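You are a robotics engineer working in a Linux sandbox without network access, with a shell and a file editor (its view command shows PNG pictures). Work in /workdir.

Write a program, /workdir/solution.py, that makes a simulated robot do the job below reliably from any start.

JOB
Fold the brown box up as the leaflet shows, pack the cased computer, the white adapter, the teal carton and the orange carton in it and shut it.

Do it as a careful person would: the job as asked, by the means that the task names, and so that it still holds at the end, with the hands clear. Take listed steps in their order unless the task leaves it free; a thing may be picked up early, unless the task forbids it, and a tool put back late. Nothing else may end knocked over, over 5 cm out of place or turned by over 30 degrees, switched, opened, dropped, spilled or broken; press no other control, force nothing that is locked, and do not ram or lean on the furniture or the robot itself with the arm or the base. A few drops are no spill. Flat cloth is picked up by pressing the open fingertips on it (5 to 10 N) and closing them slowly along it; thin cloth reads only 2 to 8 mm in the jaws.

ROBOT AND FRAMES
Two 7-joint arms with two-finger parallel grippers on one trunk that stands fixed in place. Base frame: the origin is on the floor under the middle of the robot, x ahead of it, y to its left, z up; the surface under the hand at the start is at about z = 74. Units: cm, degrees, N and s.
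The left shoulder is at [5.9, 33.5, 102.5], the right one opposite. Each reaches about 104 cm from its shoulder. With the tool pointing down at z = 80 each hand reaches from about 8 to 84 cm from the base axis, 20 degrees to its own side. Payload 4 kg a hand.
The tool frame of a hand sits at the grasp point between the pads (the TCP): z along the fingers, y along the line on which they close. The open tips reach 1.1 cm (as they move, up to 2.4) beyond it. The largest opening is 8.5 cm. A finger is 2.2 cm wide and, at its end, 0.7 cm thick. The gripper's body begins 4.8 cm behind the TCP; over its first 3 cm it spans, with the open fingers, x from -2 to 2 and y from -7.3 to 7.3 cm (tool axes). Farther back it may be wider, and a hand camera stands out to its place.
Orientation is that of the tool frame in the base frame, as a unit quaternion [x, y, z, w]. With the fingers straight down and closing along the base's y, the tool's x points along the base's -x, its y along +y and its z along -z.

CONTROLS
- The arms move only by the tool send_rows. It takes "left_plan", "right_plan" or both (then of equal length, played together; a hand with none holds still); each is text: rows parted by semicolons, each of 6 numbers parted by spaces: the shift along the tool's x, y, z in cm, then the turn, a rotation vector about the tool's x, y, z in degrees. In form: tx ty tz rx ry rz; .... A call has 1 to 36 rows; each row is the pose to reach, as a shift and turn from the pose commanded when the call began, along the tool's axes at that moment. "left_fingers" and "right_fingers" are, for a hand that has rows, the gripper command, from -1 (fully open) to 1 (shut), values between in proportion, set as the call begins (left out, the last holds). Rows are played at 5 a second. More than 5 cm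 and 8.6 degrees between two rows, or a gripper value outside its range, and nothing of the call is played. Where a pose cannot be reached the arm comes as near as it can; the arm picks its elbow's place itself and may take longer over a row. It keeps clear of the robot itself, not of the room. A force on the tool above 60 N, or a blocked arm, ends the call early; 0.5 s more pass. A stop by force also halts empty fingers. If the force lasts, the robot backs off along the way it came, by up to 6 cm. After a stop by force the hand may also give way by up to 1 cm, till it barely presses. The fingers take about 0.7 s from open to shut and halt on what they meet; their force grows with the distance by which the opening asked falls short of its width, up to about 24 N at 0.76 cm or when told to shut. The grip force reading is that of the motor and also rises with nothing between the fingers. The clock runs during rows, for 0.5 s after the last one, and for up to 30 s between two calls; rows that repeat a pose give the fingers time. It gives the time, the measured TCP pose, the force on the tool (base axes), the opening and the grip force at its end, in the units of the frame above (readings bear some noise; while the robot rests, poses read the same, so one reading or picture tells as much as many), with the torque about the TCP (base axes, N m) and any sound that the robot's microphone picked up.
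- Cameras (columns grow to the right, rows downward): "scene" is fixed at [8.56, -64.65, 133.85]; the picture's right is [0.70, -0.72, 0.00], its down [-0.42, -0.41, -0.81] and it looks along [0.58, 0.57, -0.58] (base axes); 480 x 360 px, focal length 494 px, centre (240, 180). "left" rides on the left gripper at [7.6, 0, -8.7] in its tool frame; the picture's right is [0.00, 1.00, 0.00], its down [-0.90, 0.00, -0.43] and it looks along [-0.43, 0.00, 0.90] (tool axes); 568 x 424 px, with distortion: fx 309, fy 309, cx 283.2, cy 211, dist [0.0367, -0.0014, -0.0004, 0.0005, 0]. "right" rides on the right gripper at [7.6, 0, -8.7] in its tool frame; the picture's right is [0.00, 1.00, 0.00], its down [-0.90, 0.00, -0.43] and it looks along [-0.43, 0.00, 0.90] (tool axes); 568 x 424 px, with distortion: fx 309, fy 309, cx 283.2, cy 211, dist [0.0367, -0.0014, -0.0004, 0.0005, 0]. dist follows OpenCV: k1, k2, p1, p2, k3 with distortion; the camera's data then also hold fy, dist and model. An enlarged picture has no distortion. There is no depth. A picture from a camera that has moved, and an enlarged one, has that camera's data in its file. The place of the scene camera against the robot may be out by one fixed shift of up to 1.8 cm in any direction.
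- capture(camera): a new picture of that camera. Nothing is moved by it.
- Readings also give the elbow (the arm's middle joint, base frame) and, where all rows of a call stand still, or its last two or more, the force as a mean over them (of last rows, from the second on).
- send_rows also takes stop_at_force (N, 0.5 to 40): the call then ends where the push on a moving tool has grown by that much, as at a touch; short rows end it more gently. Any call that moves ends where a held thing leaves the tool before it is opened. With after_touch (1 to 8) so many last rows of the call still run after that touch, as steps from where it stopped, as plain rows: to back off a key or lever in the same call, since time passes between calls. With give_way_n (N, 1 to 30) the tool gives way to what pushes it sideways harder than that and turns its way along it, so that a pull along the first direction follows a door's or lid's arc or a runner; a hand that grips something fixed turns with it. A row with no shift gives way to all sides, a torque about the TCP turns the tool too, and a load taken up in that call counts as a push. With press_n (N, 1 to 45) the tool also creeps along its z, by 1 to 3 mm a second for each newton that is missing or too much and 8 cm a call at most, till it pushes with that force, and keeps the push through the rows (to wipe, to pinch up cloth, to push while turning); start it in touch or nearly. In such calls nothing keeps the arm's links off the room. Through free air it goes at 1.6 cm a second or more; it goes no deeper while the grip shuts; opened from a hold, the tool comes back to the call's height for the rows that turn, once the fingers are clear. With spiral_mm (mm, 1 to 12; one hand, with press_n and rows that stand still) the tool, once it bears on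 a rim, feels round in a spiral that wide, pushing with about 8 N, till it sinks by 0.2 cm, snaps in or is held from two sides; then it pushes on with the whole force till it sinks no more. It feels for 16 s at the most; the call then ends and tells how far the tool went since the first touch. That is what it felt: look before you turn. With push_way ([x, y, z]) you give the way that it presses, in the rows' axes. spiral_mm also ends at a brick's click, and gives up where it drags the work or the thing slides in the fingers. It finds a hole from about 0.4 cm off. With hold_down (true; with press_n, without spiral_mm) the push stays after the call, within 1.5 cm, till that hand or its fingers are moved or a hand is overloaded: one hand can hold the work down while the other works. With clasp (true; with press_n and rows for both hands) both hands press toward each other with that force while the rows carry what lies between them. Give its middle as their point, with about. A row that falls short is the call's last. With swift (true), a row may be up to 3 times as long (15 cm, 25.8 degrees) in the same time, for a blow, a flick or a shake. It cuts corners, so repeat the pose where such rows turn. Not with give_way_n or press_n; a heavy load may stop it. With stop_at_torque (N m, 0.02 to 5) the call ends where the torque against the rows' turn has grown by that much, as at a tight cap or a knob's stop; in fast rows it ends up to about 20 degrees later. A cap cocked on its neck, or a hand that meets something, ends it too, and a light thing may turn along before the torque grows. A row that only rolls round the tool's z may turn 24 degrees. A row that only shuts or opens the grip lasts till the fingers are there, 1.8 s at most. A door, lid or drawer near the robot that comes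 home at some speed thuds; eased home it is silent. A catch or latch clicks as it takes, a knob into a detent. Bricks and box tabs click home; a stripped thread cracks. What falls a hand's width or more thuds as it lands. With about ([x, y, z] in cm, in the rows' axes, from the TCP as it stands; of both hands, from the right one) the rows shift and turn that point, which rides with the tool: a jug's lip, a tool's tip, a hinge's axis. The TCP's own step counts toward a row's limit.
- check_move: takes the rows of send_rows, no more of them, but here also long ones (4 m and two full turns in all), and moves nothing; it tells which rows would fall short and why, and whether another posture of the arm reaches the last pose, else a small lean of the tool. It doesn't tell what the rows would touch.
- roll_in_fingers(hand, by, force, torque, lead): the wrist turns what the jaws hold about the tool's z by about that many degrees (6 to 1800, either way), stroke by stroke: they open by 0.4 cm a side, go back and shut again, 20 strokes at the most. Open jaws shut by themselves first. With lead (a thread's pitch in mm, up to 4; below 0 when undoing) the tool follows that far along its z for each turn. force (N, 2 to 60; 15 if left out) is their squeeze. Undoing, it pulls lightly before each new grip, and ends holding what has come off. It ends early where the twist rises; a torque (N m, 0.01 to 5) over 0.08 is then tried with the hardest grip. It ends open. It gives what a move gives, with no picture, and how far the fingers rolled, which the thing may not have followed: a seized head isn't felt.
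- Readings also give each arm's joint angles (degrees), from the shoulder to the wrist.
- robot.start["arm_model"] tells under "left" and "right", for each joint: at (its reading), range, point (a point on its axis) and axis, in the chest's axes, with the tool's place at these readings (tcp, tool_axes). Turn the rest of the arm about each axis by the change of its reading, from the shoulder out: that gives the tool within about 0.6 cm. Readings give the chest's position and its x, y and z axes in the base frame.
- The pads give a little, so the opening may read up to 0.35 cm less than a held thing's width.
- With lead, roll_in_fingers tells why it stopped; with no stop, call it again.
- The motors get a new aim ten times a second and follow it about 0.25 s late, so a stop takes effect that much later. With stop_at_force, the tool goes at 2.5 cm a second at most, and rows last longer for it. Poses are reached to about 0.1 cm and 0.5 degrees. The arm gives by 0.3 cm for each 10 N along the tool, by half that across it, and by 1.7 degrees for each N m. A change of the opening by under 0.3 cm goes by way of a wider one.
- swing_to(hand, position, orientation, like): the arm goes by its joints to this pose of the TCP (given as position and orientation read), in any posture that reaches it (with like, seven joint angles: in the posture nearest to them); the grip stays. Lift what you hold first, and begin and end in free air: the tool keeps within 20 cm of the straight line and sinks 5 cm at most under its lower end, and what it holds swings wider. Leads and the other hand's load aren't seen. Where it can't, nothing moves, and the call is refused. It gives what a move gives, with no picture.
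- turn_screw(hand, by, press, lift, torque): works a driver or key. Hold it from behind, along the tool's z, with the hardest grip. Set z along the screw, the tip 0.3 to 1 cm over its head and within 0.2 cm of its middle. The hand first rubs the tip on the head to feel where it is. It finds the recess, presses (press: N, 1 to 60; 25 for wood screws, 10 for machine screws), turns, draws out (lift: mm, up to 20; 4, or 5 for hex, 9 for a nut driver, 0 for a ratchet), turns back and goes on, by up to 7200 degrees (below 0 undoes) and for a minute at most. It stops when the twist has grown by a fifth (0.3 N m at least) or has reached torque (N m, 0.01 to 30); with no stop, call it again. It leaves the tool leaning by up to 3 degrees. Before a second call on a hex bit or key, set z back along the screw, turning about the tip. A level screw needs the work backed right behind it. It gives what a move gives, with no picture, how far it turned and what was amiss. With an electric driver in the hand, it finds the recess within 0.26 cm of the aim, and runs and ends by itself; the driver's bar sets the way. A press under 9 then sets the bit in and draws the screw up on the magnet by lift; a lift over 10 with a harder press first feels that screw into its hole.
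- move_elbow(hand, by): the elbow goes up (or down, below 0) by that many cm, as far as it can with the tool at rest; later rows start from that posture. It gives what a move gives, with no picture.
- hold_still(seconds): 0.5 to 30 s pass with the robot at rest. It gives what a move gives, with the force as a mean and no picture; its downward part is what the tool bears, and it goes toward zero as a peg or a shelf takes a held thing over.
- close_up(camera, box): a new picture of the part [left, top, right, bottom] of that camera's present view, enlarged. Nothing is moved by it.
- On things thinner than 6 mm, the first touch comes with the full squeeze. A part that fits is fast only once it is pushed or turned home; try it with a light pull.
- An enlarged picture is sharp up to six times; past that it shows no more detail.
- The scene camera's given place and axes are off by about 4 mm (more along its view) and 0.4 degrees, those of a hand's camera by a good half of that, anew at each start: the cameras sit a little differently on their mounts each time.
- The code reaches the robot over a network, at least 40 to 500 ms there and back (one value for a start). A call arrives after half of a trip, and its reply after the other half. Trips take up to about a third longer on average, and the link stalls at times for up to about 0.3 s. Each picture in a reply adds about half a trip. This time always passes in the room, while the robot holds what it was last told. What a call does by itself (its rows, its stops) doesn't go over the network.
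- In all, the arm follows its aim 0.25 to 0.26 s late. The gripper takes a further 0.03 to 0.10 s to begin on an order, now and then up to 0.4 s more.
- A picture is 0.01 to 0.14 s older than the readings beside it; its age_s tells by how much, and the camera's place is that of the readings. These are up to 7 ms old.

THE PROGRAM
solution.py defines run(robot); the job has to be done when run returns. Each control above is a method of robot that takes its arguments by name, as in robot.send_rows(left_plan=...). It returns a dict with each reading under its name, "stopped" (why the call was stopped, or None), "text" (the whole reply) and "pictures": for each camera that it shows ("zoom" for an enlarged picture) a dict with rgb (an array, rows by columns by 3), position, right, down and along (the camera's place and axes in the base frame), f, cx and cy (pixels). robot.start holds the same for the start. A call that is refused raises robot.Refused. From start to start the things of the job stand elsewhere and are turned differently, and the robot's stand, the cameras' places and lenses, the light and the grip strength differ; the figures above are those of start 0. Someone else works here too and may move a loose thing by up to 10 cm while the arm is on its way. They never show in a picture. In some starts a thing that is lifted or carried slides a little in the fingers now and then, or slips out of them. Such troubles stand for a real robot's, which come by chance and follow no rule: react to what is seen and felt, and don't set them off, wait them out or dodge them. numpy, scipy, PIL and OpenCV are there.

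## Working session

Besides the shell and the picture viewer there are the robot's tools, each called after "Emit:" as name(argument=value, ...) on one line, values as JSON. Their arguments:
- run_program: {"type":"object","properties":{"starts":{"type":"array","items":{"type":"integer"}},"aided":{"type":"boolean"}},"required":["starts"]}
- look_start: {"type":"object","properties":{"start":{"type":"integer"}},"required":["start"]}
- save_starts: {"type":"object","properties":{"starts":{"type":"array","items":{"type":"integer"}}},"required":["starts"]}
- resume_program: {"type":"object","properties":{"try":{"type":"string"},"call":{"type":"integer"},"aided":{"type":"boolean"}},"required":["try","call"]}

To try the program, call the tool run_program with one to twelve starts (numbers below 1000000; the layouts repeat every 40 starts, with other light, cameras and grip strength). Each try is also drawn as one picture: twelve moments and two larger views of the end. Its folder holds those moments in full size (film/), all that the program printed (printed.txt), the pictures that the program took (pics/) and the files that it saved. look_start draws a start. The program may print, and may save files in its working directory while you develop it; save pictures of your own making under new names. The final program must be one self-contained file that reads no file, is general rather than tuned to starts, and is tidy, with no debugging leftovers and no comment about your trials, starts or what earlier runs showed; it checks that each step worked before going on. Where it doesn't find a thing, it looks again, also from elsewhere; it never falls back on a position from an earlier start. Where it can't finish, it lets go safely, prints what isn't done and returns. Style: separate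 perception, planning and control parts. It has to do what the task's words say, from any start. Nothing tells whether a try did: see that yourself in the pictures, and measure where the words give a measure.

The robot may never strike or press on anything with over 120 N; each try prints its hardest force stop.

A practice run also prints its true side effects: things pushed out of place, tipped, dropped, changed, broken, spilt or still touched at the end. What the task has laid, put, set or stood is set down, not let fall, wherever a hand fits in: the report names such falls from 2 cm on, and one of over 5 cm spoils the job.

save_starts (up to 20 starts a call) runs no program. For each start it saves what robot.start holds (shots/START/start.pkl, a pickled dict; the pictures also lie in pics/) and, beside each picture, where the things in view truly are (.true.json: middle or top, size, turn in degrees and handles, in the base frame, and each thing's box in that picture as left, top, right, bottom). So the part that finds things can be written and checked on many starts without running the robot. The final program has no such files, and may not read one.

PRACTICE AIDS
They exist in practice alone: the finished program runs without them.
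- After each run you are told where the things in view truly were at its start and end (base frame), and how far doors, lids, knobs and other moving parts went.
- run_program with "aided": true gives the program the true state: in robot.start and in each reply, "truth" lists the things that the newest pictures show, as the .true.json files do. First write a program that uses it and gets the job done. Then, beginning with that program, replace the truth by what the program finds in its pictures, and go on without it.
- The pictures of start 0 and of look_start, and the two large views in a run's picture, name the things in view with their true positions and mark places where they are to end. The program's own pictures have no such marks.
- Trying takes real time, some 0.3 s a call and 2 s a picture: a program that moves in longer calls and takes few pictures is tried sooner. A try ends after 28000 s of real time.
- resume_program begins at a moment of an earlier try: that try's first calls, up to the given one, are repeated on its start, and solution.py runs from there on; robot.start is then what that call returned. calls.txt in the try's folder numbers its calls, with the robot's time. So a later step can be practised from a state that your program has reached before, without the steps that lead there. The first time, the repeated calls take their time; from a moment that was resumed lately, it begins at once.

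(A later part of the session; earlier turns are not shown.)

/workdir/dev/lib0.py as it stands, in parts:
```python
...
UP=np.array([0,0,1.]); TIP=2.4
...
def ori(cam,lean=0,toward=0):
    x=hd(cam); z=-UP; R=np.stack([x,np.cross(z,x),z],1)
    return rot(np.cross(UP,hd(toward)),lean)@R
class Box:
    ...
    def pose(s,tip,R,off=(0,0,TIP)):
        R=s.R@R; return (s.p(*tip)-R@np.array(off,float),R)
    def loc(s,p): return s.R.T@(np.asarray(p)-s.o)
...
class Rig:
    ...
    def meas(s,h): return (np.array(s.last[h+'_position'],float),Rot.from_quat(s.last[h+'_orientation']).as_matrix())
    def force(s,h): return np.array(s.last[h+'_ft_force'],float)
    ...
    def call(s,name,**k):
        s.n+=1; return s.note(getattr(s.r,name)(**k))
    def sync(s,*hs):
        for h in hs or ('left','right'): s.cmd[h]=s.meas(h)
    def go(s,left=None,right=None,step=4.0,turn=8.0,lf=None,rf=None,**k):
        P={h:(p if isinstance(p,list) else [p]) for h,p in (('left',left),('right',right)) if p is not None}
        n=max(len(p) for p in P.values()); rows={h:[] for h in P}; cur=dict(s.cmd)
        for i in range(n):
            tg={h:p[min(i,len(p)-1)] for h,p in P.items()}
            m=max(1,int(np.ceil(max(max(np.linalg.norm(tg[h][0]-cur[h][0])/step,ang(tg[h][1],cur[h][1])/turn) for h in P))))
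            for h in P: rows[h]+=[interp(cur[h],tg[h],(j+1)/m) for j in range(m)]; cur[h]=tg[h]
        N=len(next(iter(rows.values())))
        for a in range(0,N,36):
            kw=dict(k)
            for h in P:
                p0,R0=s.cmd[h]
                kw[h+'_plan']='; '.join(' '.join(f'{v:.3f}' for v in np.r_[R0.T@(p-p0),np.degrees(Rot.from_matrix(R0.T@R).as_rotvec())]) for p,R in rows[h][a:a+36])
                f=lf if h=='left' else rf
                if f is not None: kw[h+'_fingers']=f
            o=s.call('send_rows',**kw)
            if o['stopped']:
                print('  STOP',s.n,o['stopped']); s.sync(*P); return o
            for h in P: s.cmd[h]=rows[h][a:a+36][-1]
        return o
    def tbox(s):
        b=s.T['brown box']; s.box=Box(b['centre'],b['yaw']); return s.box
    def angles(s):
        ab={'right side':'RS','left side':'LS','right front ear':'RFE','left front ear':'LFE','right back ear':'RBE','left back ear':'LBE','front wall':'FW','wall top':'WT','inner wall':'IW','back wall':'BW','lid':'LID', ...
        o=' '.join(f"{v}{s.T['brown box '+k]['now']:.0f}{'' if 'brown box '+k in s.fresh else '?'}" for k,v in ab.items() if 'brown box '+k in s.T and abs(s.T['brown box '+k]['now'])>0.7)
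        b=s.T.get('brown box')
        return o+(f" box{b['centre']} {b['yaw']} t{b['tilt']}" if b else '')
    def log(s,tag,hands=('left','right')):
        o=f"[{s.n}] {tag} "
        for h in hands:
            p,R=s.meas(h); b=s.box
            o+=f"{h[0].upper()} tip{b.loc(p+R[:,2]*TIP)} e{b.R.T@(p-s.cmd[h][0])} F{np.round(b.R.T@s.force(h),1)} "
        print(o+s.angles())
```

View /workdir/runs/007_start11/film.png

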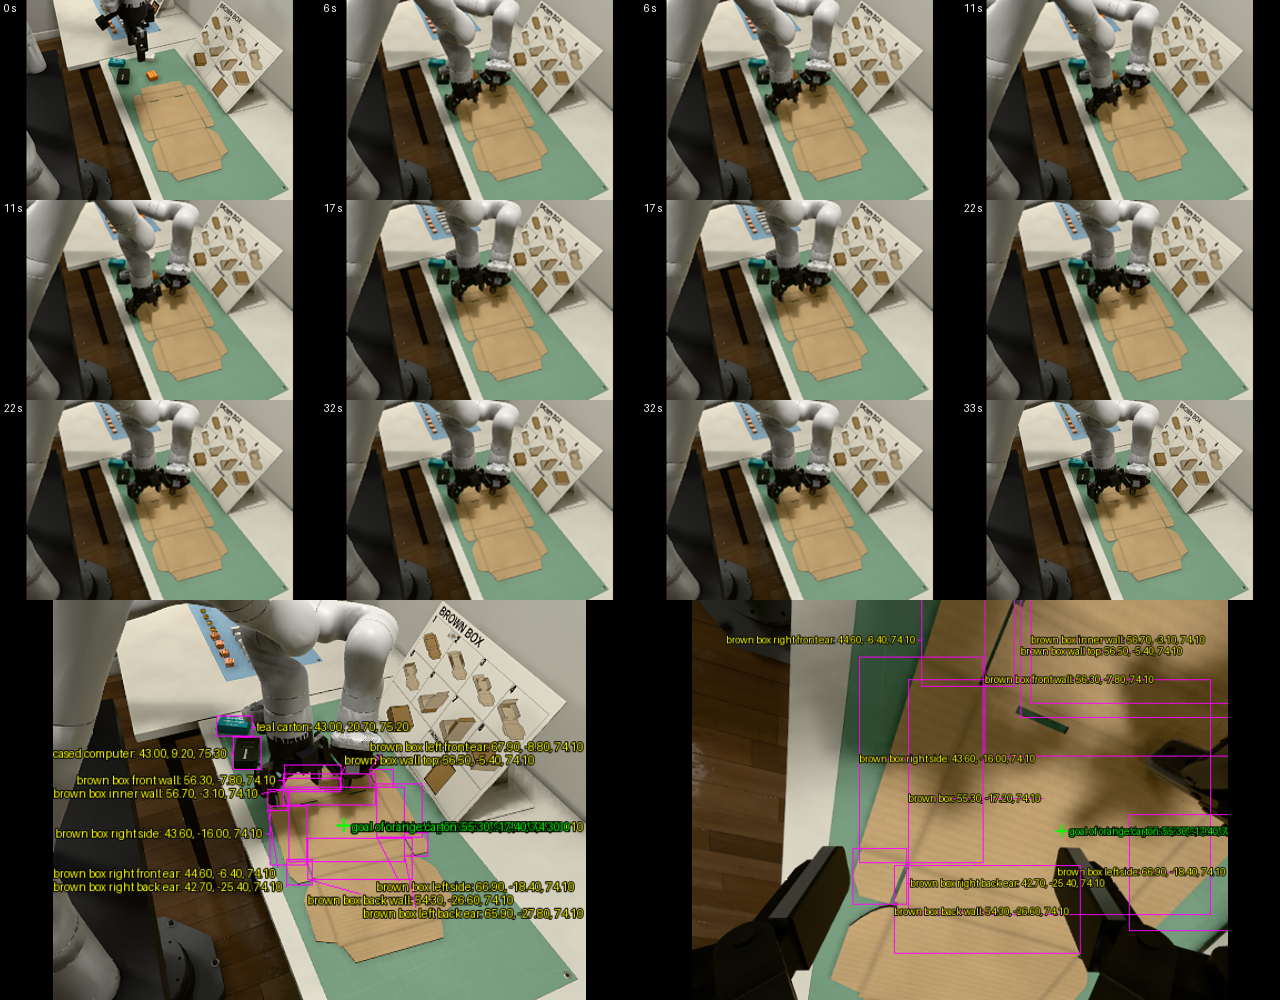

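```bash
cd /workdir; python3 - <<'E'
s=open('dev/lib0.py').read()
s=s.replace("""            if o['stopped']:
""","""            for l in o['text'].split('\\n'):
                if l.split(':')[0] not in o and l!=o['stopped']: print('  MSG',s.n,l[:260])
            if o['stopped']:
""").replace("o['stopped']); s.sync","o['stopped'][:90]); s.sync")
open('dev/lib0.py','w').write(s)
E
cat > dev/e.py <<'E'
def run(robot):
    g=Rig(robot); B=g.tbox()
    v=0 if abs(B.o[0]-50.8)<0.15 and abs(B.o[1]+18.1)<0.15 else 1
    RL=ori(-90,28,-120) if False else ori(0,28,-120)
    if v==0: cam=0; rf=1; off=np.array([-1.1,0,TIP]); lean=0
    else: cam=0; rf=-0.5; off=np.array([-1.1,0,1.65]); lean=0
    RR=ori(cam,lean,0); print('variant',v)
    g.go(left=B.pose((-3,0,14),RL),right=B.pose((15.5,0,14),RR,off),lf=1,rf=rf)
    g.go(left=B.pose((-3,0,0.8),RL),right=B.pose((14.6,0,1),RR,off))
    g.go(left=[g.cmd['left']]*10,press_n=30,hold_down=True,push_way=list(g.cmd['left'][1].T@-UP)); g.sync('left'); g.log('hold'); B=g.tbox()
    g.go(right=B.pose((14.6,0,-1),RR,off),step=0.15,stop_at_force=2.5); p,R=g.meas('right'); z0=B.loc(p+R@off)[2]+0.02; print('z0',z0)
    def show(t): p,R=g.meas('right'); print(t,B.loc(p+R@off),B.R.T@g.force('right'),g.angles())
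    def to(pts,**k): g.go(right=[B.pose((x,0,z0+z),RR,off) for x,z in pts],**k)
    to([(14.2,0),(13.6,0),(13.1,0)]); show('push')
    to([(13.1,0.3),(13.05,0.6)]); show('0.6')
    to([(12.9,1.0),(12.7,1.4)]); show('1.4')
    to([(12.3,1.9),(11.8,2.3)]); show('2.3')
    for x in (11,9.8,9,8,7.2):
        to([(x,2.9)]*2,step=0.6); show(f'x{x}')
        to([(13,2.9)]*2,step=1); show(f'   rel')
    g.call('hold_still',seconds=10); show('later'); g.log('end')
E
cat dev/lib0.py dev/e.py > solution.py
```

```text
(no output)
```

Emit:
run_program(starts=[27,30], aided=true)

```text
start 27: the program ran to its end; ended at 44 s after 19 calls; force stops 0; side effects: kit box is still touched; picture: runs/008_start27/film.png
truly, at the start (base frame, cm): brown box middle [50.8, -18.1, 74.1], turned 177.0 degrees; cased computer middle [45.3, 10.6, 75.3], turned 16.0 degrees; brown box inside top [50.8, -18.3, 74.3], turned 177.0 degrees; white adapter middle [73.0, 17.8, 75.2], turned 124.0 degrees; teal carton middle [61.2, 8.2, 75.2], turned 102.0 degrees; orange carton middle [51.7, 2.2, 75.1], turned 65.0 degrees; brown box back wall middle [50.3, -27.6, 74.1], turned to -0.0 degrees (shut 90.0, open 0.0); brown box right back ear middle [38.6, -26.9, 74.1], turned to 0.0 degrees (shut 90.0, open 0.0); brown box lid middle [49.8, -36.5, 74.1], turned to 0.0 degrees (shut 90.0, open 0.0); brown box right side middle [39.1, -17.5, 74.1], turned to 0.0 degrees (shut 90.0, open 0.0); brown box right lid wing middle [39.0, -36.2, 74.1], turned to 0.0 degrees (shut 90.0, open 0.0); brown box left back ear middle [62.0, -28.2, 74.1], turned to 0.0 degrees (shut 90.0, open 0.0); brown box left side middle [62.5, -18.8, 74.1], turned to 0.0 degrees (shut 90.0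, open 0.0); brown box left lid wing middle [60.5, -37.4, 74.1], turned to 0.0 degrees (shut 90.0, open 0.0); brown box front wall middle [51.4, -8.7, 74.1], turned to -0.0 degrees (shut 90.0, open 0.0); brown box lid flap middle [49.3, -45.0, 74.1], turned to 0.0 degrees (shut 90.0, open 0.0)
truly, at the end (base frame, cm): brown box middle [51.4, -18.5, 74.1], turned 177.0 degrees; cased computer middle [45.3, 10.6, 75.3], turned 16.0 degrees; brown box inside top [51.4, -18.7, 74.3], turned 177.0 degrees; white adapter middle [73.0, 17.8, 75.2], turned 124.0 degrees; teal carton middle [61.2, 8.2, 75.2], turned 102.0 degrees; orange carton middle [51.7, 2.2, 75.1], turned 65.0 degrees; brown box right side middle [39.7, -17.9, 74.1], turned to 0.0 degrees (shut 90.0, open 0.0); brown box left side middle [63.1, -19.2, 74.1], turned to 0.1 degrees (shut 90.0, open 0.0); brown box front wall middle [51.9, -9.1, 74.2], turned to 0.0 degrees (shut 90.0, open 0.0); brown box right front ear middle [40.2, -8.3, 74.2], turned to 0.0 degrees (shut 90.0, open 0.0); brown box right back ear middle [39.2, -27.3, 74.2], turned to 0.2 degrees (shut 90.0, open 0.0); brown box back wall middle [50.9, -28.0, 74.1], turned to 0.1 degrees (shut 90.0, open 0.0); brown box wall top middle [52.0, -6.7, 74.2], turned to -0.0 degrees (shut 90.0, open 0.0); brown box left front ear middle [63.6, -9.5, 74.2], turned to 0.0 degrees (shut 90.0, open 0.0); brown box left back ear middle [62.6, -28.6, 74.2], turned to 0.1 degrees (shut 90.0, open 0.0); brown box inner wall middle [52.2, -4.4, 74.2], turned to -0.0 degrees (shut 90.0, open 0.0)
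truly, parts that move: brown box back wall turns from 90 (shut) to 0 (open) degrees: -0 at the start, -0 to 0.1 on the way, 0.1 at the end; brown box right back ear turns from 90 (shut) to 0 (open) degrees: 0 at the start, 0 to 0.2 on the way, 0.2 at the end; brown box lid turns from 90 (shut) to 0 (open) degrees: 0 at the start, 0 to 0 on the way, 0 at the end; brown box right side turns from 90 (shut) to 0 (open) degrees: 0 at the start, 0 to 5.9 on the way, 0 at the end; brown box right lid wing turns from 90 (shut) to 0 (open) degrees: 0 at the start, 0 to 0 on the way, 0 at the end; brown box left back ear turns from 90 (shut) to 0 (open) degrees: 0 at the start, 0 to 0.1 on the way, 0.1 at the end; brown box left side turns from 90 (shut) to 0 (open) degrees: 0 at the start, 0 to 0.1 on the way, 0.1 at the end; brown box left lid wing turns from 90 (shut) to 0 (open) degrees: 0 at the start, 0 to 0 on the way, 0 at the end
variant 0
[3] hold L tip[-3.16  0.14  0.51] e[0. 0. 0.] F[ 6.5 -6.1 29.4] R tip[15.71 -0.13  0.94] e[ 0.01 -0.13 -0.06] F[ 1.2 -0.   0.4]  box[51.0, -18.3, 74.1] 177.0 t0
  STOP 4 stopped in row 9 (right hand): the force on the tool changed by as much as was asked; the 
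z0 0.019949831405544387
push [13.47  0.13 -0.01] [8.58 0.65 2.5 ]  box[51.3, -18.5, 74.1] 177.0 t0
0.6 [13.43  0.14  0.44] [ 5.91 -0.09 -2.3 ] RS6 box[51.3, -18.5, 74.1] 177.0 t0
1.4 [12.62  0.03  1.49] [ 0.73 -0.56 -0.4 ]  box[51.4, -18.5, 74.1] 177.0 t0
2.3 [11.75  0.04  2.32] [ 0.13 -0.49 -0.1 ]  box[51.4, -18.5, 74.1] 177.0 t0
x11 [11.06  0.07  2.93] [-0.78 -0.34 -0.7 ]  box[51.4, -18.5, 74.1] 177.0 t0
   rel [13.03  0.05  2.94] [-0.79 -0.14 -0.3 ]  box[51.4, -18.5, 74.1] 177.0 t0
x9.8 [9.74 0.06 2.89] [0.07 0.6  0.  ]  box[51.4, -18.5, 74.1] 177.0 t0
   rel [12.95  0.09  3.03] [ 0.42 -0.28 -0.1 ]  box[51.4, -18.5, 74.1] 177.0 t0
x9 [9.03 0.02 2.96] [ 0.97  0.65 -0.1 ]  box[51.4, -18.5, 74.1] 177.0 t0
   rel [12.97  0.04  2.88] [ 0.33 -0.48  0.3 ]  box[51.4, -18.5, 74.1] 177.0 t0
x8 [7.92 0.05 2.98] [ 0.32 -0.28  0.1 ]  box[51.4, -18.5, 74.1] 177.0 t0
   rel [12.93  0.14  2.96] [0.6  0.03 0.4 ]  box[51.4, -18.5, 74.1] 177.0 t0
x7.2 [7.12 0.04 2.87] [-0.42  0.28 -0.5 ]  box[51.4, -18.5, 74.1] 177.0 t0
   rel [13.02  0.1   2.8 ] [ 0.44 -0.68 -0.1 ]  box[51.4, -18.5, 74.1] 177.0 t0
later [13.01  0.08  2.79] [0.05 1.   0.1 ]  box[51.4, -18.5, 74.1] 177.0 t0
[19] end L tip[-3.33  0.11  0.5 ] e[-0.36  0.14 -0.01] F[ 1.7 -2.1 28. ] R tip[14.11  0.07  2.79] e[ 0.02  0.07 -0.13] F[0.  1.  0.1]  box[51.4, -18.5, 74.1] 177.0 t0

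start 30: the program ran to its end; ended at 47 s after 19 calls; force stops 0; side effects: kit box is still touched; picture: runs/008_start30/film.png
truly, at the start (base frame, cm): brown box middle [54.9, -13.9, 74.1], turned -176.0 degrees; cased computer middle [60.4, 7.1, 75.3], turned -12.0 degrees; brown box inside top [55.0, -14.1, 74.3], turned -176.0 degrees; white adapter middle [59.6, 16.1, 75.2], turned 57.0 degrees; teal carton middle [79.5, 1.1, 75.2], turned 141.0 degrees; orange carton middle [48.6, 10.0, 75.1], turned -89.0 degrees; brown box back wall middle [55.7, -23.3, 74.1], turned to -0.0 degrees (shut 90.0, open 0.0); brown box right back ear middle [44.0, -24.2, 74.1], turned to 0.0 degrees (shut 90.0, open 0.0); brown box right side middle [43.3, -14.8, 74.1], turned to 0.0 degrees (shut 90.0, open 0.0); brown box lid middle [56.4, -32.3, 74.1], turned to 0.0 degrees (shut 90.0, open 0.0); brown box right lid wing middle [45.7, -33.4, 74.1], turned to 0.0 degrees (shut 90.0, open 0.0); brown box front wall middle [54.2, -4.4, 74.1], turned to -0.0 degrees (shut 90.0, open 0.0); brown box right front ear middle [42.5, -5.2, 74.1], turned to 0.0 degrees (shut 90.0, open 0.0); brown box left back ear middle [67.3, -22.4, 74.1], turned to 0.0 degrees (shut 90.0, open 0.0); brown box left side middle [66.6, -13.0, 74.1], turned to 0.0 degrees (shut 90.0, open 0.0); brown box wall top middle [54.0, -2.1, 74.1], turned to -0.0 degrees (shut 90.0, open 0.0)
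truly, at the end (base frame, cm): brown box middle [55.6, -14.2, 74.1], turned -176.0 degrees; cased computer middle [60.4, 7.1, 75.3], turned -12.0 degrees; brown box inside top [55.6, -14.4, 74.3], turned -176.0 degrees; white adapter middle [59.6, 16.1, 75.2], turned 57.0 degrees; teal carton middle [79.5, 1.1, 75.2], turned 141.0 degrees; orange carton middle [48.6, 10.0, 75.1], turned -89.0 degrees; brown box right side middle [43.9, -15.1, 74.1], turned to 0.0 degrees (shut 90.0, open 0.0); brown box left side middle [67.2, -13.3, 74.2], turned to 0.2 degrees (shut 90.0, open 0.0); brown box front wall middle [54.8, -4.8, 74.2], turned to 0.0 degrees (shut 90.0, open 0.0); brown box right front ear middle [43.2, -5.5, 74.2], turned to 0.1 degrees (shut 90.0, open 0.0); brown box right back ear middle [44.6, -24.5, 74.2], turned to 0.1 degrees (shut 90.0, open 0.0); brown box back wall middle [56.3, -23.7, 74.1], turned to 0.1 degrees (shut 90.0, open 0.0); brown box wall top middle [54.6, -2.4, 74.2], turned to -0.0 degrees (shut 90.0, open 0.0); brown box left front ear middle [66.5, -3.7, 74.2], turned to 0.0 degrees (shut 90.0, open 0.0); brown box left back ear middle [67.9, -22.7, 74.2], turned to 0.4 degrees (shut 90.0, open 0.0); brown box inner wall middle [54.5, -0.1, 74.2], turned to -0.0 degrees (shut 90.0, open 0.0)
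truly, parts that move: brown box back wall turns from 90 (shut) to 0 (open) degrees: -0 at the start, -0 to 0.1 on the way, 0.1 at the end; brown box right back ear turns from 90 (shut) to 0 (open) degrees: 0 at the start, 0 to 0.1 on the way, 0.1 at the end; brown box right side turns from 90 (shut) to 0 (open) degrees: 0 at the start, 0 to 5.8 on the way, 0 at the end; brown box lid turns from 90 (shut) to 0 (open) degrees: 0 at the start, 0 to 0 on the way, 0 at the end; brown box right lid wing turns from 90 (shut) to 0 (open) degrees: 0 at the start, 0 to 0 on the way, 0 at the end; brown box front wall turns from 90 (shut) to 0 (open) degrees: -0 at the start, -0 to -0 on the way, 0 at the end; brown box right front ear turns from 90 (shut) to 0 (open) degrees: 0 at the start, 0 to 0.1 on the way, 0.1 at the end; brown box left back ear turns from 90 (shut) to 0 (open) degrees: 0 at the start, 0 to 0.4 on the way, 0.4 at the end
variant 1
[3] hold L tip[-3.22  0.18  0.53] e[0. 0. 0.] F[ 6.8 -6.6 30.3] R tip[15.74 -0.01  0.24] e[ 0.04 -0.02 -0.01] F[-0.8  0.2  0. ]  box[55.1, -14.1, 74.1] -176.0 t0
  STOP 4 stopped in row 8 (right hand): the force on the tool changed by as much as was asked; the 
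z0 0.18985909150045585
push [13.44 -0.02  0.14] [6.72 0.03 3.6 ]  box[55.4, -14.1, 74.1] -176.0 t0
0.6 [13.41  0.03  0.6 ] [ 3.75 -0.86 -1.6 ] RS6 box[55.4, -14.1, 74.1] -176.0 t0
1.4 [12.7   0.    1.48] [-1.77 -0.98  0.8 ]  box[55.5, -14.2, 74.1] -176.0 t0
2.3 [11.78  0.03  2.43] [-0.52 -0.26 -0.1 ]  box[55.5, -14.2, 74.1] -176.0 t0
x11 [10.98  0.01  2.98] [-0.07  0.41 -0.3 ]  box[55.5, -14.2, 74.1] -176.0 t0
   rel [12.96 -0.01  2.99] [ 0.3  -0.02 -0.5 ]  box[55.5, -14.2, 74.1] -176.0 t0
x9.8 [9.76 0.05 3.  ] [-0.31 -0.08  0.8 ]  box[55.5, -14.2, 74.1] -176.0 t0
   rel [12.96  0.01  3.04] [-0.57 -0.96 -0.4 ]  box[55.5, -14.2, 74.1] -176.0 t0
x9 [8.97 0.1  3.02] [ 0.09 -0.11  0.4 ]  box[55.6, -14.2, 74.1] -176.0 t0
   rel [12.93  0.05  3.04] [ 0.09 -0.11  0.1 ]  box[55.6, -14.2, 74.1] -176.0 t0
x8 [7.95 0.07 2.96] [ 0.83 -1.06 -0.5 ]  box[55.6, -14.2, 74.1] -176.0 t0
   rel [13.02  0.06  2.99] [-0.23 -0.39 -0.6 ]  box[55.6, -14.2, 74.1] -176.0 t0
x7.2 [7.17 0.01 2.99] [-0.47  0.43  0.3 ]  box[55.6, -14.2, 74.1] -176.0 t0
   rel [12.98  0.04  3.  ] [ 0.72  0.25 -0.2 ]  box[55.6, -14.2, 74.1] -176.0 t0
later [12.99  0.04  2.99] [ 0.28 -0.32  0.2 ]  box[55.6, -14.2, 74.1] -176.0 t0
[19] end L tip[-3.46  0.16  0.49] e[-0.4   0.18 -0.04] F[ 1.7 -3.9 28.3] R tip[14.09  0.03  2.24] e[-0.01  0.05 -0.1 ] F[ 0.3 -0.3  0.2]  box[55.6, -14.2, 74.1] -176.0 t0
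```

```bash
cd /workdir; cat > dev/e.py <<'E'
def run(robot):
    g=Rig(robot); B=g.tbox()
    v=0 if abs(B.o[0]-50.8)<0.15 and abs(B.o[1]+18.1)<0.15 else 1
    off=np.array([-1.1,0,TIP]); RR=ori(0); print('variant',v)
    def show(t): p,R=g.meas('right'); print(t,B.loc(p+R@off),B.R.T@g.force('right'),g.angles())
    if v==0:
        RL=ori(0,28,-120)
        g.go(left=B.pose((-3,0,14),RL),right=B.pose((15.5,0,14),RR,off),lf=1,rf=1)
        g.go(left=B.pose((-3,0,0.8),RL),right=B.pose((14.6,0,1),RR,off))
        g.go(left=[g.cmd['left']]*10,press_n=35,hold_down=True,push_way=list(g.cmd['left'][1].T@-UP)); g.sync('left'); g.log('hold'); B=g.tbox()
        def to(pts,**k): g.go(right=[B.pose((x,0,z),RR,off) for x,z in pts],**k)
        to([(14.6,0.3),(14.4,0),(13.6,0),(12.9,0),(12.2,0)]); show('push')
        to([(12.2,0.3),(12.1,0.7),(12.0,1.1)]); show('1.1')
        to([(11.8,1.5),(11.5,2.0)]); show('2')
    else:
        oL=off*[-1,1,1]
        g.go(left=B.pose((-15.5,0,14),RR,oL),right=B.pose((15.5,0,14),RR,off),lf=1,rf=1)
        def to(pts,**k): g.go(left=[B.pose((-x,0,z),RR,oL) for x,z in pts],right=[B.pose((x,0,z),RR,off) for x,z in pts],**k)
        to([(14.6,1),(14.6,0.3),(14.4,0),(13.6,0),(13.1,0)]); show('push'); g.log('')
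        to([(13.1,0.3),(13.0,0.7),(12.9,1.1)]); show('1.1')
        to([(12.6,1.5),(12.2,2.0)]); show('2')
    for x in (11,9.8,9,8,7.2):
        to([(x,2.9)]*2,step=0.6); show(f'x{x}')
        to([(13,2.9)]*2,step=1); show(f'   rel')
    g.call('hold_still',seconds=10); show('later'); g.log('end')
E
cat dev/lib0.py dev/e.py > solution.py
```

```text
(no output)
```

Emit:
run_program(starts=[27,30], aided=true)

```text
start 27: the program ran to its end; ended at 41 s after 17 calls; force stops 0; side effects: kit box is still touched; picture: runs/009_start27/film.png
truly, at the start (base frame, cm): brown box middle [50.8, -18.1, 74.1], turned 177.0 degrees; cased computer middle [45.3, 10.6, 75.3], turned 16.0 degrees; brown box inside top [50.8, -18.3, 74.3], turned 177.0 degrees; white adapter middle [73.0, 17.8, 75.2], turned 124.0 degrees; teal carton middle [61.2, 8.2, 75.2], turned 102.0 degrees; orange carton middle [51.7, 2.2, 75.1], turned 65.0 degrees; brown box back wall middle [50.3, -27.6, 74.1], turned to -0.0 degrees (shut 90.0, open 0.0); brown box right back ear middle [38.6, -26.9, 74.1], turned to 0.0 degrees (shut 90.0, open 0.0); brown box lid middle [49.8, -36.5, 74.1], turned to 0.0 degrees (shut 90.0, open 0.0); brown box right side middle [39.1, -17.5, 74.1], turned to 0.0 degrees (shut 90.0, open 0.0); brown box right lid wing middle [39.0, -36.2, 74.1], turned to 0.0 degrees (shut 90.0, open 0.0); brown box left back ear middle [62.0, -28.2, 74.1], turned to 0.0 degrees (shut 90.0, open 0.0); brown box left side middle [62.5, -18.8, 74.1], turned to 0.0 degrees (shut 90.0, open 0.0); brown box left lid wing middle [60.5, -37.4, 74.1], turned to 0.0 degrees (shut 90.0, open 0.0); brown box front wall middle [51.4, -8.7, 74.1], turned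 to -0.0 degrees (shut 90.0, open 0.0); brown box lid flap middle [49.3, -45.0, 74.1], turned to 0.0 degrees (shut 90.0, open 0.0)
truly, at the end (base frame, cm): brown box middle [51.8, -18.6, 74.1], turned 177.0 degrees; cased computer middle [45.3, 10.6, 75.3], turned 16.0 degrees; brown box inside top [51.8, -18.8, 74.3], turned 177.0 degrees; white adapter middle [73.0, 17.8, 75.2], turned 124.0 degrees; teal carton middle [61.2, 8.2, 75.2], turned 102.0 degrees; orange carton middle [51.7, 2.2, 75.1], turned 65.0 degrees; brown box right side middle [40.3, -17.9, 74.8], turned to 18.3 degrees (shut 90.0, open 0.0); brown box left side middle [63.5, -19.3, 74.2], turned to 0.2 degrees (shut 90.0, open 0.0); brown box front wall middle [52.4, -9.1, 74.2], turned to 0.1 degrees (shut 90.0, open 0.0); brown box right back ear middle [39.7, -27.3, 74.8], turned to 0.1 degrees (shut 90.0, open 0.0); brown box right front ear middle [40.9, -8.3, 74.8], turned to 0.0 degrees (shut 90.0, open 0.0); brown box back wall middle [51.3, -28.1, 74.1], turned to 0.1 degrees (shut 90.0, open 0.0); brown box wall top middle [52.6, -6.8, 74.2], turned to -0.0 degrees (shut 90.0, open 0.0); brown box left front ear middle [64.1, -9.7, 74.2], turned to 0.2 degrees (shut 90.0, open 0.0); brown box left back ear middle [62.9, -28.7, 74.2], turned to 0.3 degrees (shut 90.0, open 0.0); brown box inner wall middle [52.7, -4.4, 74.2], turned to -0.0 degrees (shut 90.0, open 0.0)
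truly, parts that move: brown box back wall turns from 90 (shut) to 0 (open) degrees: -0 at the start, -0 to 0.1 on the way, 0.1 at the end; brown box right back ear turns from 90 (shut) to 0 (open) degrees: 0 at the start, 0 to 0.1 on the way, 0.1 at the end; brown box lid turns from 90 (shut) to 0 (open) degrees: 0 at the start, 0 to 0 on the way, 0 at the end; brown box right side turns from 90 (shut) to 0 (open) degrees: 0 at the start, 0 to 45.5 on the way, 18.3 at the end; brown box right lid wing turns from 90 (shut) to 0 (open) degrees: 0 at the start, 0 to 0 on the way, 0 at the end; brown box left back ear turns from 90 (shut) to 0 (open) degrees: 0 at the start, 0 to 0.3 on the way, 0.3 at the end; brown box left side turns from 90 (shut) to 0 (open) degrees: 0 at the start, 0 to 0.2 on the way, 0.2 at the end; brown box left lid wing turns from 90 (shut) to 0 (open) degrees: 0 at the start, 0 to 0 on the way, 0 at the end
variant 0
[3] hold L tip[-3.19  0.16  0.5 ] e[0. 0. 0.] F[ 8.5 -8.3 34.8] R tip[15.73 -0.14  0.98] e[ 0.03 -0.14 -0.02] F[-0.6 -0.1  0.1]  box[51.0, -18.4, 74.1] 177.0 t0
push [13.09  0.12 -0.01] [13.52  0.01  4.6 ]  box[51.6, -18.5, 74.1] 177.0 t0
1.1 [12.87  0.15  0.84] [12.66  1.16 -1.3 ] RS12 box[51.8, -18.6, 74.1] 177.0 t0
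2 [12.5   0.16  1.83] [14.61  2.17  0.9 ] RS26 box[51.8, -18.6, 74.1] 177.0 t0
x11 [11.68  0.15  2.95] [10.7   2.26  5.1 ] RS46 box[51.8, -18.6, 74.1] 177.0 t0
   rel [13.04  0.    2.96] [ 0.59  0.13 -0.1 ] RS18 box[51.8, -18.6, 74.1] 177.0 t0
x9.8 [9.88 0.03 2.91] [ 0.19  0.21 -0.3 ] RS18 box[51.8, -18.6, 74.1] 177.0 t0
   rel [13.09 -0.01  2.96] [0.19 0.11 0.3 ] RS18 box[51.8, -18.6, 74.1] 177.0 t0
x9 [ 9.08 -0.09  2.89] [ 0.61 -0.17 -0.4 ] RS18 box[51.8, -18.6, 74.1] 177.0 t0
   rel [13.05  0.01  2.96] [ 0.42 -0.28 -0.1 ] RS18 box[51.8, -18.6, 74.1] 177.0 t0
x8 [ 8.09 -0.09  2.87] [ 0.22 -0.39 -0.3 ] RS18 box[51.8, -18.6, 74.1] 177.0 t0
   rel [13.05 -0.07  2.97] [ 0.12 -0.29 -0.3 ] RS18 box[51.8, -18.6, 74.1] 177.0 t0
x7.2 [7.25 0.01 2.89] [ 0.33 -0.58  0.7 ] RS18 box[51.8, -18.6, 74.1] 177.0 t0
   rel [13.04  0.03  2.9 ] [0.98 0.45 0.4 ] RS18 box[51.8, -18.6, 74.1] 177.0 t0
later [13.04  0.03  2.89] [-0.9   0.05  0.2 ] RS18 box[51.8, -18.6, 74.1] 177.0 t0
[17] end L tip[-3.78  0.09  0.49] e[-0.76  0.19 -0.01] F[ 0.3 -3.  33.7] R tip[14.14  0.04  2.89] e[ 0.04  0.04 -0.01] F[-0.9  0.1  0.2] RS18 box[51.8, -18.6, 74.1] 177.0 t0

start 30: the program ran to its end; ended at 40 s after 15 calls; force stops 0; side effects: none; picture: runs/009_start30/film.png
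truly, at the start (base frame, cm): brown box middle [54.9, -13.9, 74.1], turned -176.0 degrees; cased computer middle [60.4, 7.1, 75.3], turned -12.0 degrees; brown box inside top [55.0, -14.1, 74.3], turned -176.0 degrees; white adapter middle [59.6, 16.1, 75.2], turned 57.0 degrees; teal carton middle [79.5, 1.1, 75.2], turned 141.0 degrees; orange carton middle [48.6, 10.0, 75.1], turned -89.0 degrees; brown box back wall middle [55.7, -23.3, 74.1], turned to -0.0 degrees (shut 90.0, open 0.0); brown box right back ear middle [44.0, -24.2, 74.1], turned to 0.0 degrees (shut 90.0, open 0.0); brown box right side middle [43.3, -14.8, 74.1], turned to 0.0 degrees (shut 90.0, open 0.0); brown box lid middle [56.4, -32.3, 74.1], turned to 0.0 degrees (shut 90.0, open 0.0); brown box right lid wing middle [45.7, -33.4, 74.1], turned to 0.0 degrees (shut 90.0, open 0.0); brown box front wall middle [54.2, -4.4, 74.1], turned to -0.0 degrees (shut 90.0, open 0.0); brown box right front ear middle [42.5, -5.2, 74.1], turned to 0.0 degrees (shut 90.0, open 0.0); brown box left back ear middle [67.3, -22.4, 74.1], turned to 0.0 degrees (shut 90.0, open 0.0); brown box left side middle [66.6, -13.0, 74.1], turned to 0.0 degrees (shut 90.0, open 0.0); brown box wall top middle [54.0, -2.1, 74.1], turned to -0.0 degrees (shut 90.0, open 0.0)
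truly, at the end (base frame, cm): brown box middle [54.9, -13.9, 74.1], turned -176.0 degrees; cased computer middle [60.4, 7.1, 75.3], turned -12.0 degrees; brown box inside top [55.0, -14.1, 74.3], turned -176.0 degrees; white adapter middle [59.6, 16.1, 75.2], turned 57.0 degrees; teal carton middle [79.5, 1.1, 75.2], turned 141.0 degrees; orange carton middle [48.6, 10.0, 75.1], turned -89.0 degrees; brown box right side middle [43.3, -14.8, 74.1], turned to 0.0 degrees (shut 90.0, open 0.0); brown box left front ear middle [65.9, -3.4, 74.1], turned to 0.0 degrees (shut 90.0, open 0.0); brown box right back ear middle [44.0, -24.2, 74.1], turned to 0.0 degrees (shut 90.0, open 0.0); brown box front wall middle [54.2, -4.4, 74.1], turned to -0.0 degrees (shut 90.0, open 0.0); brown box left side middle [66.6, -13.0, 74.1], turned to 0.0 degrees (shut 90.0, open 0.0); brown box wall top middle [54.0, -2.1, 74.1], turned to -0.0 degrees (shut 90.0, open 0.0); brown box right front ear middle [42.5, -5.2, 74.1], turned to 0.0 degrees (shut 90.0, open 0.0); brown box inner wall middle [53.9, 0.3, 74.1], turned to 0.0 degrees (shut 90.0, open 0.0); brown box back wall middle [55.7, -23.3, 74.1], turned to -0.0 degrees (shut 90.0, open 0.0); brown box right lid wing middle [45.7, -33.4, 74.1], turned to 0.0 degrees (shut 90.0, open 0.0)
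truly, parts that move: brown box back wall turns from 90 (shut) to 0 (open) degrees: -0 at the start, -0 to -0 on the way, -0 at the end; brown box right back ear turns from 90 (shut) to 0 (open) degrees: 0 at the start, 0 to 0 on the way, 0 at the end; brown box right side turns from 90 (shut) to 0 (open) degrees: 0 at the start, 0 to 0 on the way, 0 at the end; brown box lid turns from 90 (shut) to 0 (open) degrees: 0 at the start, 0 to 0 on the way, 0 at the end; brown box right lid wing turns from 90 (shut) to 0 (open) degrees: 0 at the start, 0 to 0 on the way, 0 at the end; brown box front wall turns from 90 (shut) to 0 (open) degrees: -0 at the start, -0 to -0 on the way, -0 at the end; brown box right front ear turns from 90 (shut) to 0 (open) degrees: 0 at the start, 0 to 0 on the way, 0 at the end; brown box left back ear turns from 90 (shut) to 0 (open) degrees: 0 at the start, 0 to 0 on the way, 0 at the end
variant 1
push [11.09  0.94  1.42] [0.06 0.9  0.3 ]  box[54.9, -13.9, 74.1] -176.0 t0
[2]  L tip[-9.5  -9.18  2.46] e[ 4.72 -9.19  2.46] F[-0.4 -0.4  0.7] R tip[12.19  0.92  1.42] e[-2.02  0.92  1.42] F[0.1 0.9 0.3]  box[54.9, -13.9, 74.1] -176.0 t0
1.1 [10.86  0.91  2.58] [-0.18  0.31 -0.4 ]  box[54.9, -13.9, 74.1] -176.0 t0
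2 [10.16  0.89  3.47] [ 0.62  0.26 -0.1 ]  box[54.9, -13.9, 74.1] -176.0 t0
x11 [9.01 0.93 4.29] [-0.19  0.11  0.3 ]  box[54.9, -13.9, 74.1] -176.0 t0
   rel [10.99  0.97  4.28] [ 0.39 -0.23  0.3 ]  box[54.9, -13.9, 74.1] -176.0 t0
x9.8 [7.82 0.95 4.31] [ 0.54 -0.84  0.1 ]  box[54.9, -13.9, 74.1] -176.0 t0
   rel [10.97  0.92  4.3 ] [-0.4   0.03 -0.1 ]  box[54.9, -13.9, 74.1] -176.0 t0
x9 [7.01 0.91 4.33] [ 0.3  -0.02 -0.5 ]  box[54.9, -13.9, 74.1] -176.0 t0
   rel [11.02  0.9   4.32] [-0.3   0.02  0.6 ]  box[54.9, -13.9, 74.1] -176.0 t0
x8 [5.98 0.97 4.34] [0.02 0.3  0.1 ]  box[54.9, -13.9, 74.1] -176.0 t0
   rel [11.01  0.89  4.36] [ 0.1  -0.01 -0.1 ]  box[54.9, -13.9, 74.1] -176.0 t0
x7.2 [5.13 0.94 4.33] [ 0.94  0.54 -0.5 ]  box[54.9, -13.9, 74.1] -176.0 t0
   rel [10.94  0.96  4.37] [-0.14  0.81 -0.5 ]  box[54.9, -13.9, 74.1] -176.0 t0
later [10.93  0.96  4.36] [ 0.17 -0.41 -0.7 ]  box[54.9, -13.9, 74.1] -176.0 t0
[15] end L tip[-9.36 -9.13  5.33] e[ 4.76 -9.14  2.43] F[-0.5  0.4  0.3] R tip[12.03  0.94  4.36] e[-2.07  0.94  1.46] F[ 0.2 -0.4 -0.7]  box[54.9, -13.9, 74.1] -176.0 t0
```

```bash
cd /workdir; cat runs/009_start27/calls.txt | head -8; cat > dev/e.py <<'E'
def run(robot):
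    g=Rig(robot); B=g.tbox()
    off=np.array([-1.1,0,TIP]); RR=ori(0)
    def show(t): p,R=g.meas('right'); print(t,B.loc(p+R@off),B.R.T@g.force('right'),g.angles())
    def to(pts,**k): g.go(right=[B.pose((x,0,z),RR,off) for x,z in pts],**k)
    def arc(a):
        r=np.radians(a)
        if a<90: return (9.65+4.12*np.cos(r)+0.135*np.sin(r), max(0.3,min(2.8,4.12*np.sin(r)-0.7)))
        return (9.65+3*np.cos(r)+0.135*np.sin(r), 0.135+3*np.sin(r)-0.135*np.cos(r))
    to([(14,2),(14,0.5)]); lo=20
    for a,dw in ((60,0),(90,0),(90,0),(90,8),(110,0),(130,0),(150,0),(150,0),(170,0)):
        to([arc(x) for x in range(lo,a+1,10)]+[arc(a)]*2); show(f'a{a}')
        if dw: g.call('hold_still',seconds=dw); show(' dwell')
        to([arc(x) for x in range(a,lo-1,-10)]); show(f'   rel')
    g.call('hold_still',seconds=15); show('later'); g.log('end')
E
cat dev/lib0.py dev/e.py > solution.py
```

```text
1 2.8 s send_rows
2 4.4 s send_rows
3 7.0 s send_rows
4 8.6 s send_rows
5 9.8 s send_rows
6 10.8 s send_rows
7 12.1 s send_rows
8 13.5 s send_rows
```

Emit:
resume_program(try="runs/009_start27", call=8, aided=true)

```text
start 27: the program ran to its end; ended at 92 s after 21 calls; force stops 0; side effects: kit box is still touched; picture: runs/010_start27/film.png
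truly, at the start (base frame, cm): brown box middle [50.8, -18.1, 74.1], turned 177.0 degrees; cased computer middle [45.3, 10.6, 75.3], turned 16.0 degrees; brown box inside top [50.8, -18.3, 74.3], turned 177.0 degrees; white adapter middle [73.0, 17.8, 75.2], turned 124.0 degrees; teal carton middle [61.2, 8.2, 75.2], turned 102.0 degrees; orange carton middle [51.7, 2.2, 75.1], turned 65.0 degrees; brown box back wall middle [50.3, -27.6, 74.1], turned to -0.0 degrees (shut 90.0, open 0.0); brown box right back ear middle [38.6, -26.9, 74.1], turned to 0.0 degrees (shut 90.0, open 0.0); brown box lid middle [49.8, -36.5, 74.1], turned to 0.0 degrees (shut 90.0, open 0.0); brown box right side middle [39.1, -17.5, 74.1], turned to 0.0 degrees (shut 90.0, open 0.0); brown box right lid wing middle [39.0, -36.2, 74.1], turned to 0.0 degrees (shut 90.0, open 0.0); brown box left back ear middle [62.0, -28.2, 74.1], turned to 0.0 degrees (shut 90.0, open 0.0); brown box left side middle [62.5, -18.8, 74.1], turned to 0.0 degrees (shut 90.0, open 0.0); brown box left lid wing middle [60.5, -37.4, 74.1], turned to 0.0 degrees (shut 90.0, open 0.0); brown box front wall middle [51.4, -8.7, 74.1], turned to -0.0 degrees (shut 90.0, open 0.0); brown box lid flap middle [49.3, -45.0, 74.1], turned to 0.0 degrees (shut 90.0, open 0.0)
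truly, at the end (base frame, cm): brown box middle [51.9, -18.6, 74.1], turned 177.0 degrees; cased computer middle [45.3, 10.6, 75.3], turned 16.0 degrees; brown box inside top [51.9, -18.8, 74.3], turned 177.0 degrees; white adapter middle [73.0, 17.8, 75.2], turned 124.0 degrees; teal carton middle [61.2, 8.2, 75.2], turned 102.0 degrees; orange carton middle [51.7, 2.2, 75.1], turned 65.0 degrees; brown box right side middle [42.1, -18.0, 76.2], turned to 84.9 degrees (shut 90.0, open 0.0); brown box left side middle [63.6, -19.3, 74.2], turned to 0.2 degrees (shut 90.0, open 0.0); brown box front wall middle [52.4, -9.2, 74.2], turned to 0.1 degrees (shut 90.0, open 0.0); brown box right back ear middle [40.3, -27.0, 76.1], turned to -31.3 degrees (shut 90.0, open 0.0); brown box right front ear middle [41.3, -8.7, 76.1], turned to -31.3 degrees (shut 90.0, open 0.0); brown box back wall middle [51.3, -28.1, 74.1], turned to 0.2 degrees (shut 90.0, open 0.0); brown box wall top middle [52.6, -6.8, 74.2], turned to -0.0 degrees (shut 90.0, open 0.0); brown box left front ear middle [64.1, -9.7, 74.2], turned to 0.2 degrees (shut 90.0, open 0.0); brown box left back ear middle [63.0, -28.7, 74.2], turned to 0.4 degrees (shut 90.0, open 0.0); brown box inner wall middle [52.7, -4.4, 74.2], turned to -0.0 degrees (shut 90.0, open 0.0)
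truly, parts that move: brown box back wall turns from 90 (shut) to 0 (open) degrees: -0 at the start, -0 to 0.2 on the way, 0.2 at the end; brown box right back ear turns from 90 (shut) to 0 (open) degrees: 0 at the start, -41 to 0.1 on the way, -31.3 at the end; brown box lid turns from 90 (shut) to 0 (open) degrees: 0 at the start, 0 to 0 on the way, 0 at the end; brown box right side turns from 90 (shut) to 0 (open) degrees: 0 at the start, 0 to 151 on the way, 84.9 at the end; brown box right lid wing turns from 90 (shut) to 0 (open) degrees: 0 at the start, 0 to 0 on the way, 0 at the end; brown box left back ear turns from 90 (shut) to 0 (open) degrees: 0 at the start, 0 to 0.4 on the way, 0.4 at the end; brown box left side turns from 90 (shut) to 0 (open) degrees: 0 at the start, 0 to 0.2 on the way, 0.2 at the end; brown box left lid wing turns from 90 (shut) to 0 (open) degrees: 0 at the start, 0 to 0 on the way, 0 at the end
a60 [12.31  0.    2.92] [8.55 1.25 2.9 ] RS50 box[51.8, -18.6, 74.1] 177.0 t0
   rel [13.53  0.02  0.69] [ 0.63 -0.57 -0.1 ] RS18 box[51.9, -18.6, 74.1] 177.0 t0
a90 [9.85 0.09 3.12] [ 3.12 -0.24 -1.4 ] RS88 box[51.9, -18.6, 74.1] 177.0 t0
   rel [13.52 -0.02  0.71] [-1.39 -0.17 -0.2 ] RS44 box[51.9, -18.6, 74.1] 177.0 t0
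a90 [9.85 0.01 3.05] [ 2.99  0.36 -1.8 ] RS88 box[51.9, -18.6, 74.1] 177.0 t0
   rel [13.46 -0.02  0.62] [ 1.22 -0.44 -0.5 ] RS47 box[51.9, -18.6, 74.1] 177.0 t0
a90 [9.81 0.03 3.07] [ 2.96  0.76 -0.7 ] RS89 box[51.9, -18.6, 74.1] 177.0 t0
 dwell [9.8  0.03 3.07] [ 3.13 -0.44 -1.2 ] RS89 box[51.9, -18.6, 74.1] 177.0 t0
   rel [13.5  -0.06  0.59] [-0.3  -0.02  0.9 ] RS51 box[51.9, -18.6, 74.1] 177.0 t0
a110 [8.86 0.07 2.89] [4.47 0.73 0.7 ] RS107 box[51.9, -18.6, 74.1] 177.0 t0
   rel [13.57  0.    0.71] [ 0.23 -0.49 -0.2 ] RS56 box[51.9, -18.6, 74.1] 177.0 t0
a130 [7.93 0.01 2.47] [ 4.74 -0.65  1.4 ] RS128 box[51.9, -18.6, 74.1] 177.0 t0
   rel [13.49  0.06  0.66] [0.2  0.01 0.6 ] RS66 box[51.9, -18.6, 74.1] 177.0 t0
a150 [7.37 0.04 2.07] [ 7.44  1.29 10.1 ] RS141 RFE-13 RBE-13 box[51.9, -18.6, 74.1] 177.0 t0
   rel [13.55  0.01  0.68] [ 0.74 -0.66  0.2 ] RS75 RFE-2 RBE-2 box[51.9, -18.6, 74.1] 177.0 t0
a150 [7.29 0.03 2.01] [ 7.54  1.4  11.1 ] RS142 RFE-16 RBE-16 box[51.9, -18.6, 74.1] 177.0 t0
   rel [13.49 -0.    0.65] [-0.08 -0.3  -0.7 ] RS79 RFE-4 RBE-4 box[51.9, -18.6, 74.1] 177.0 t0
a170 [7.04 0.01 1.64] [11.17  0.79 22.3 ] RS151 RFE-41 RBE-41 box[51.9, -18.6, 74.1] 177.0 t0
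   rel [13.53 -0.05  0.64] [-0.82  0.36  0.2 ] RS85 RFE-31 RBE-31 box[51.9, -18.6, 74.1] 177.0 t0
later [13.5  -0.04  0.68] [ 0.37  0.52 -0.2 ] RS85 RFE-31 RBE-31 box[51.9, -18.6, 74.1] 177.0 t0
[21] end L tip[-2.98 -0.04  0.5 ] e[0.01 0.07 0.02] F[-1.2 -3.  34.2] R tip[14.6  -0.05  0.68] e[-0.06 -0.06 -0.03] F[ 0.4  0.5 -0.2] RS85 RFE-31 RBE-31 box[51.9, -18.6, 74.1] 177.0 t0
```

```bash
cd /workdir; python3 - <<'E'
s=open('dev/e.py').read()
a=s.index("    for a,dw in")
s=s[:a]+'''    def sh(t): print(t,np.round(B.R.T@g.force('right'),1),g.angles().split(' box')[0],end=' | ')
    for a,dw in ((90,0),(90,30),(90,0),(90,0),(90,0),(90,0),(90,0),(90,0),(130,0),(130,0),(130,0),(130,0),(130,20),(130,0)):
        to([arc(x) for x in range(lo,a+1,15)]+[arc(a)]*2); sh(f'a{a}')
        if dw: g.call('hold_still',seconds=dw); sh(f'dwell{dw}')
        to([arc(x) for x in range(a,lo-1,-15)]+[arc(lo)]); sh(f'rel'); print()
    g.call('hold_still',seconds=25); show('later'); g.log('end')
'''
open('dev/e.py','w').write(s)
E
cat dev/lib0.py dev/e.py > solution.py
```

```text
(no output)
```

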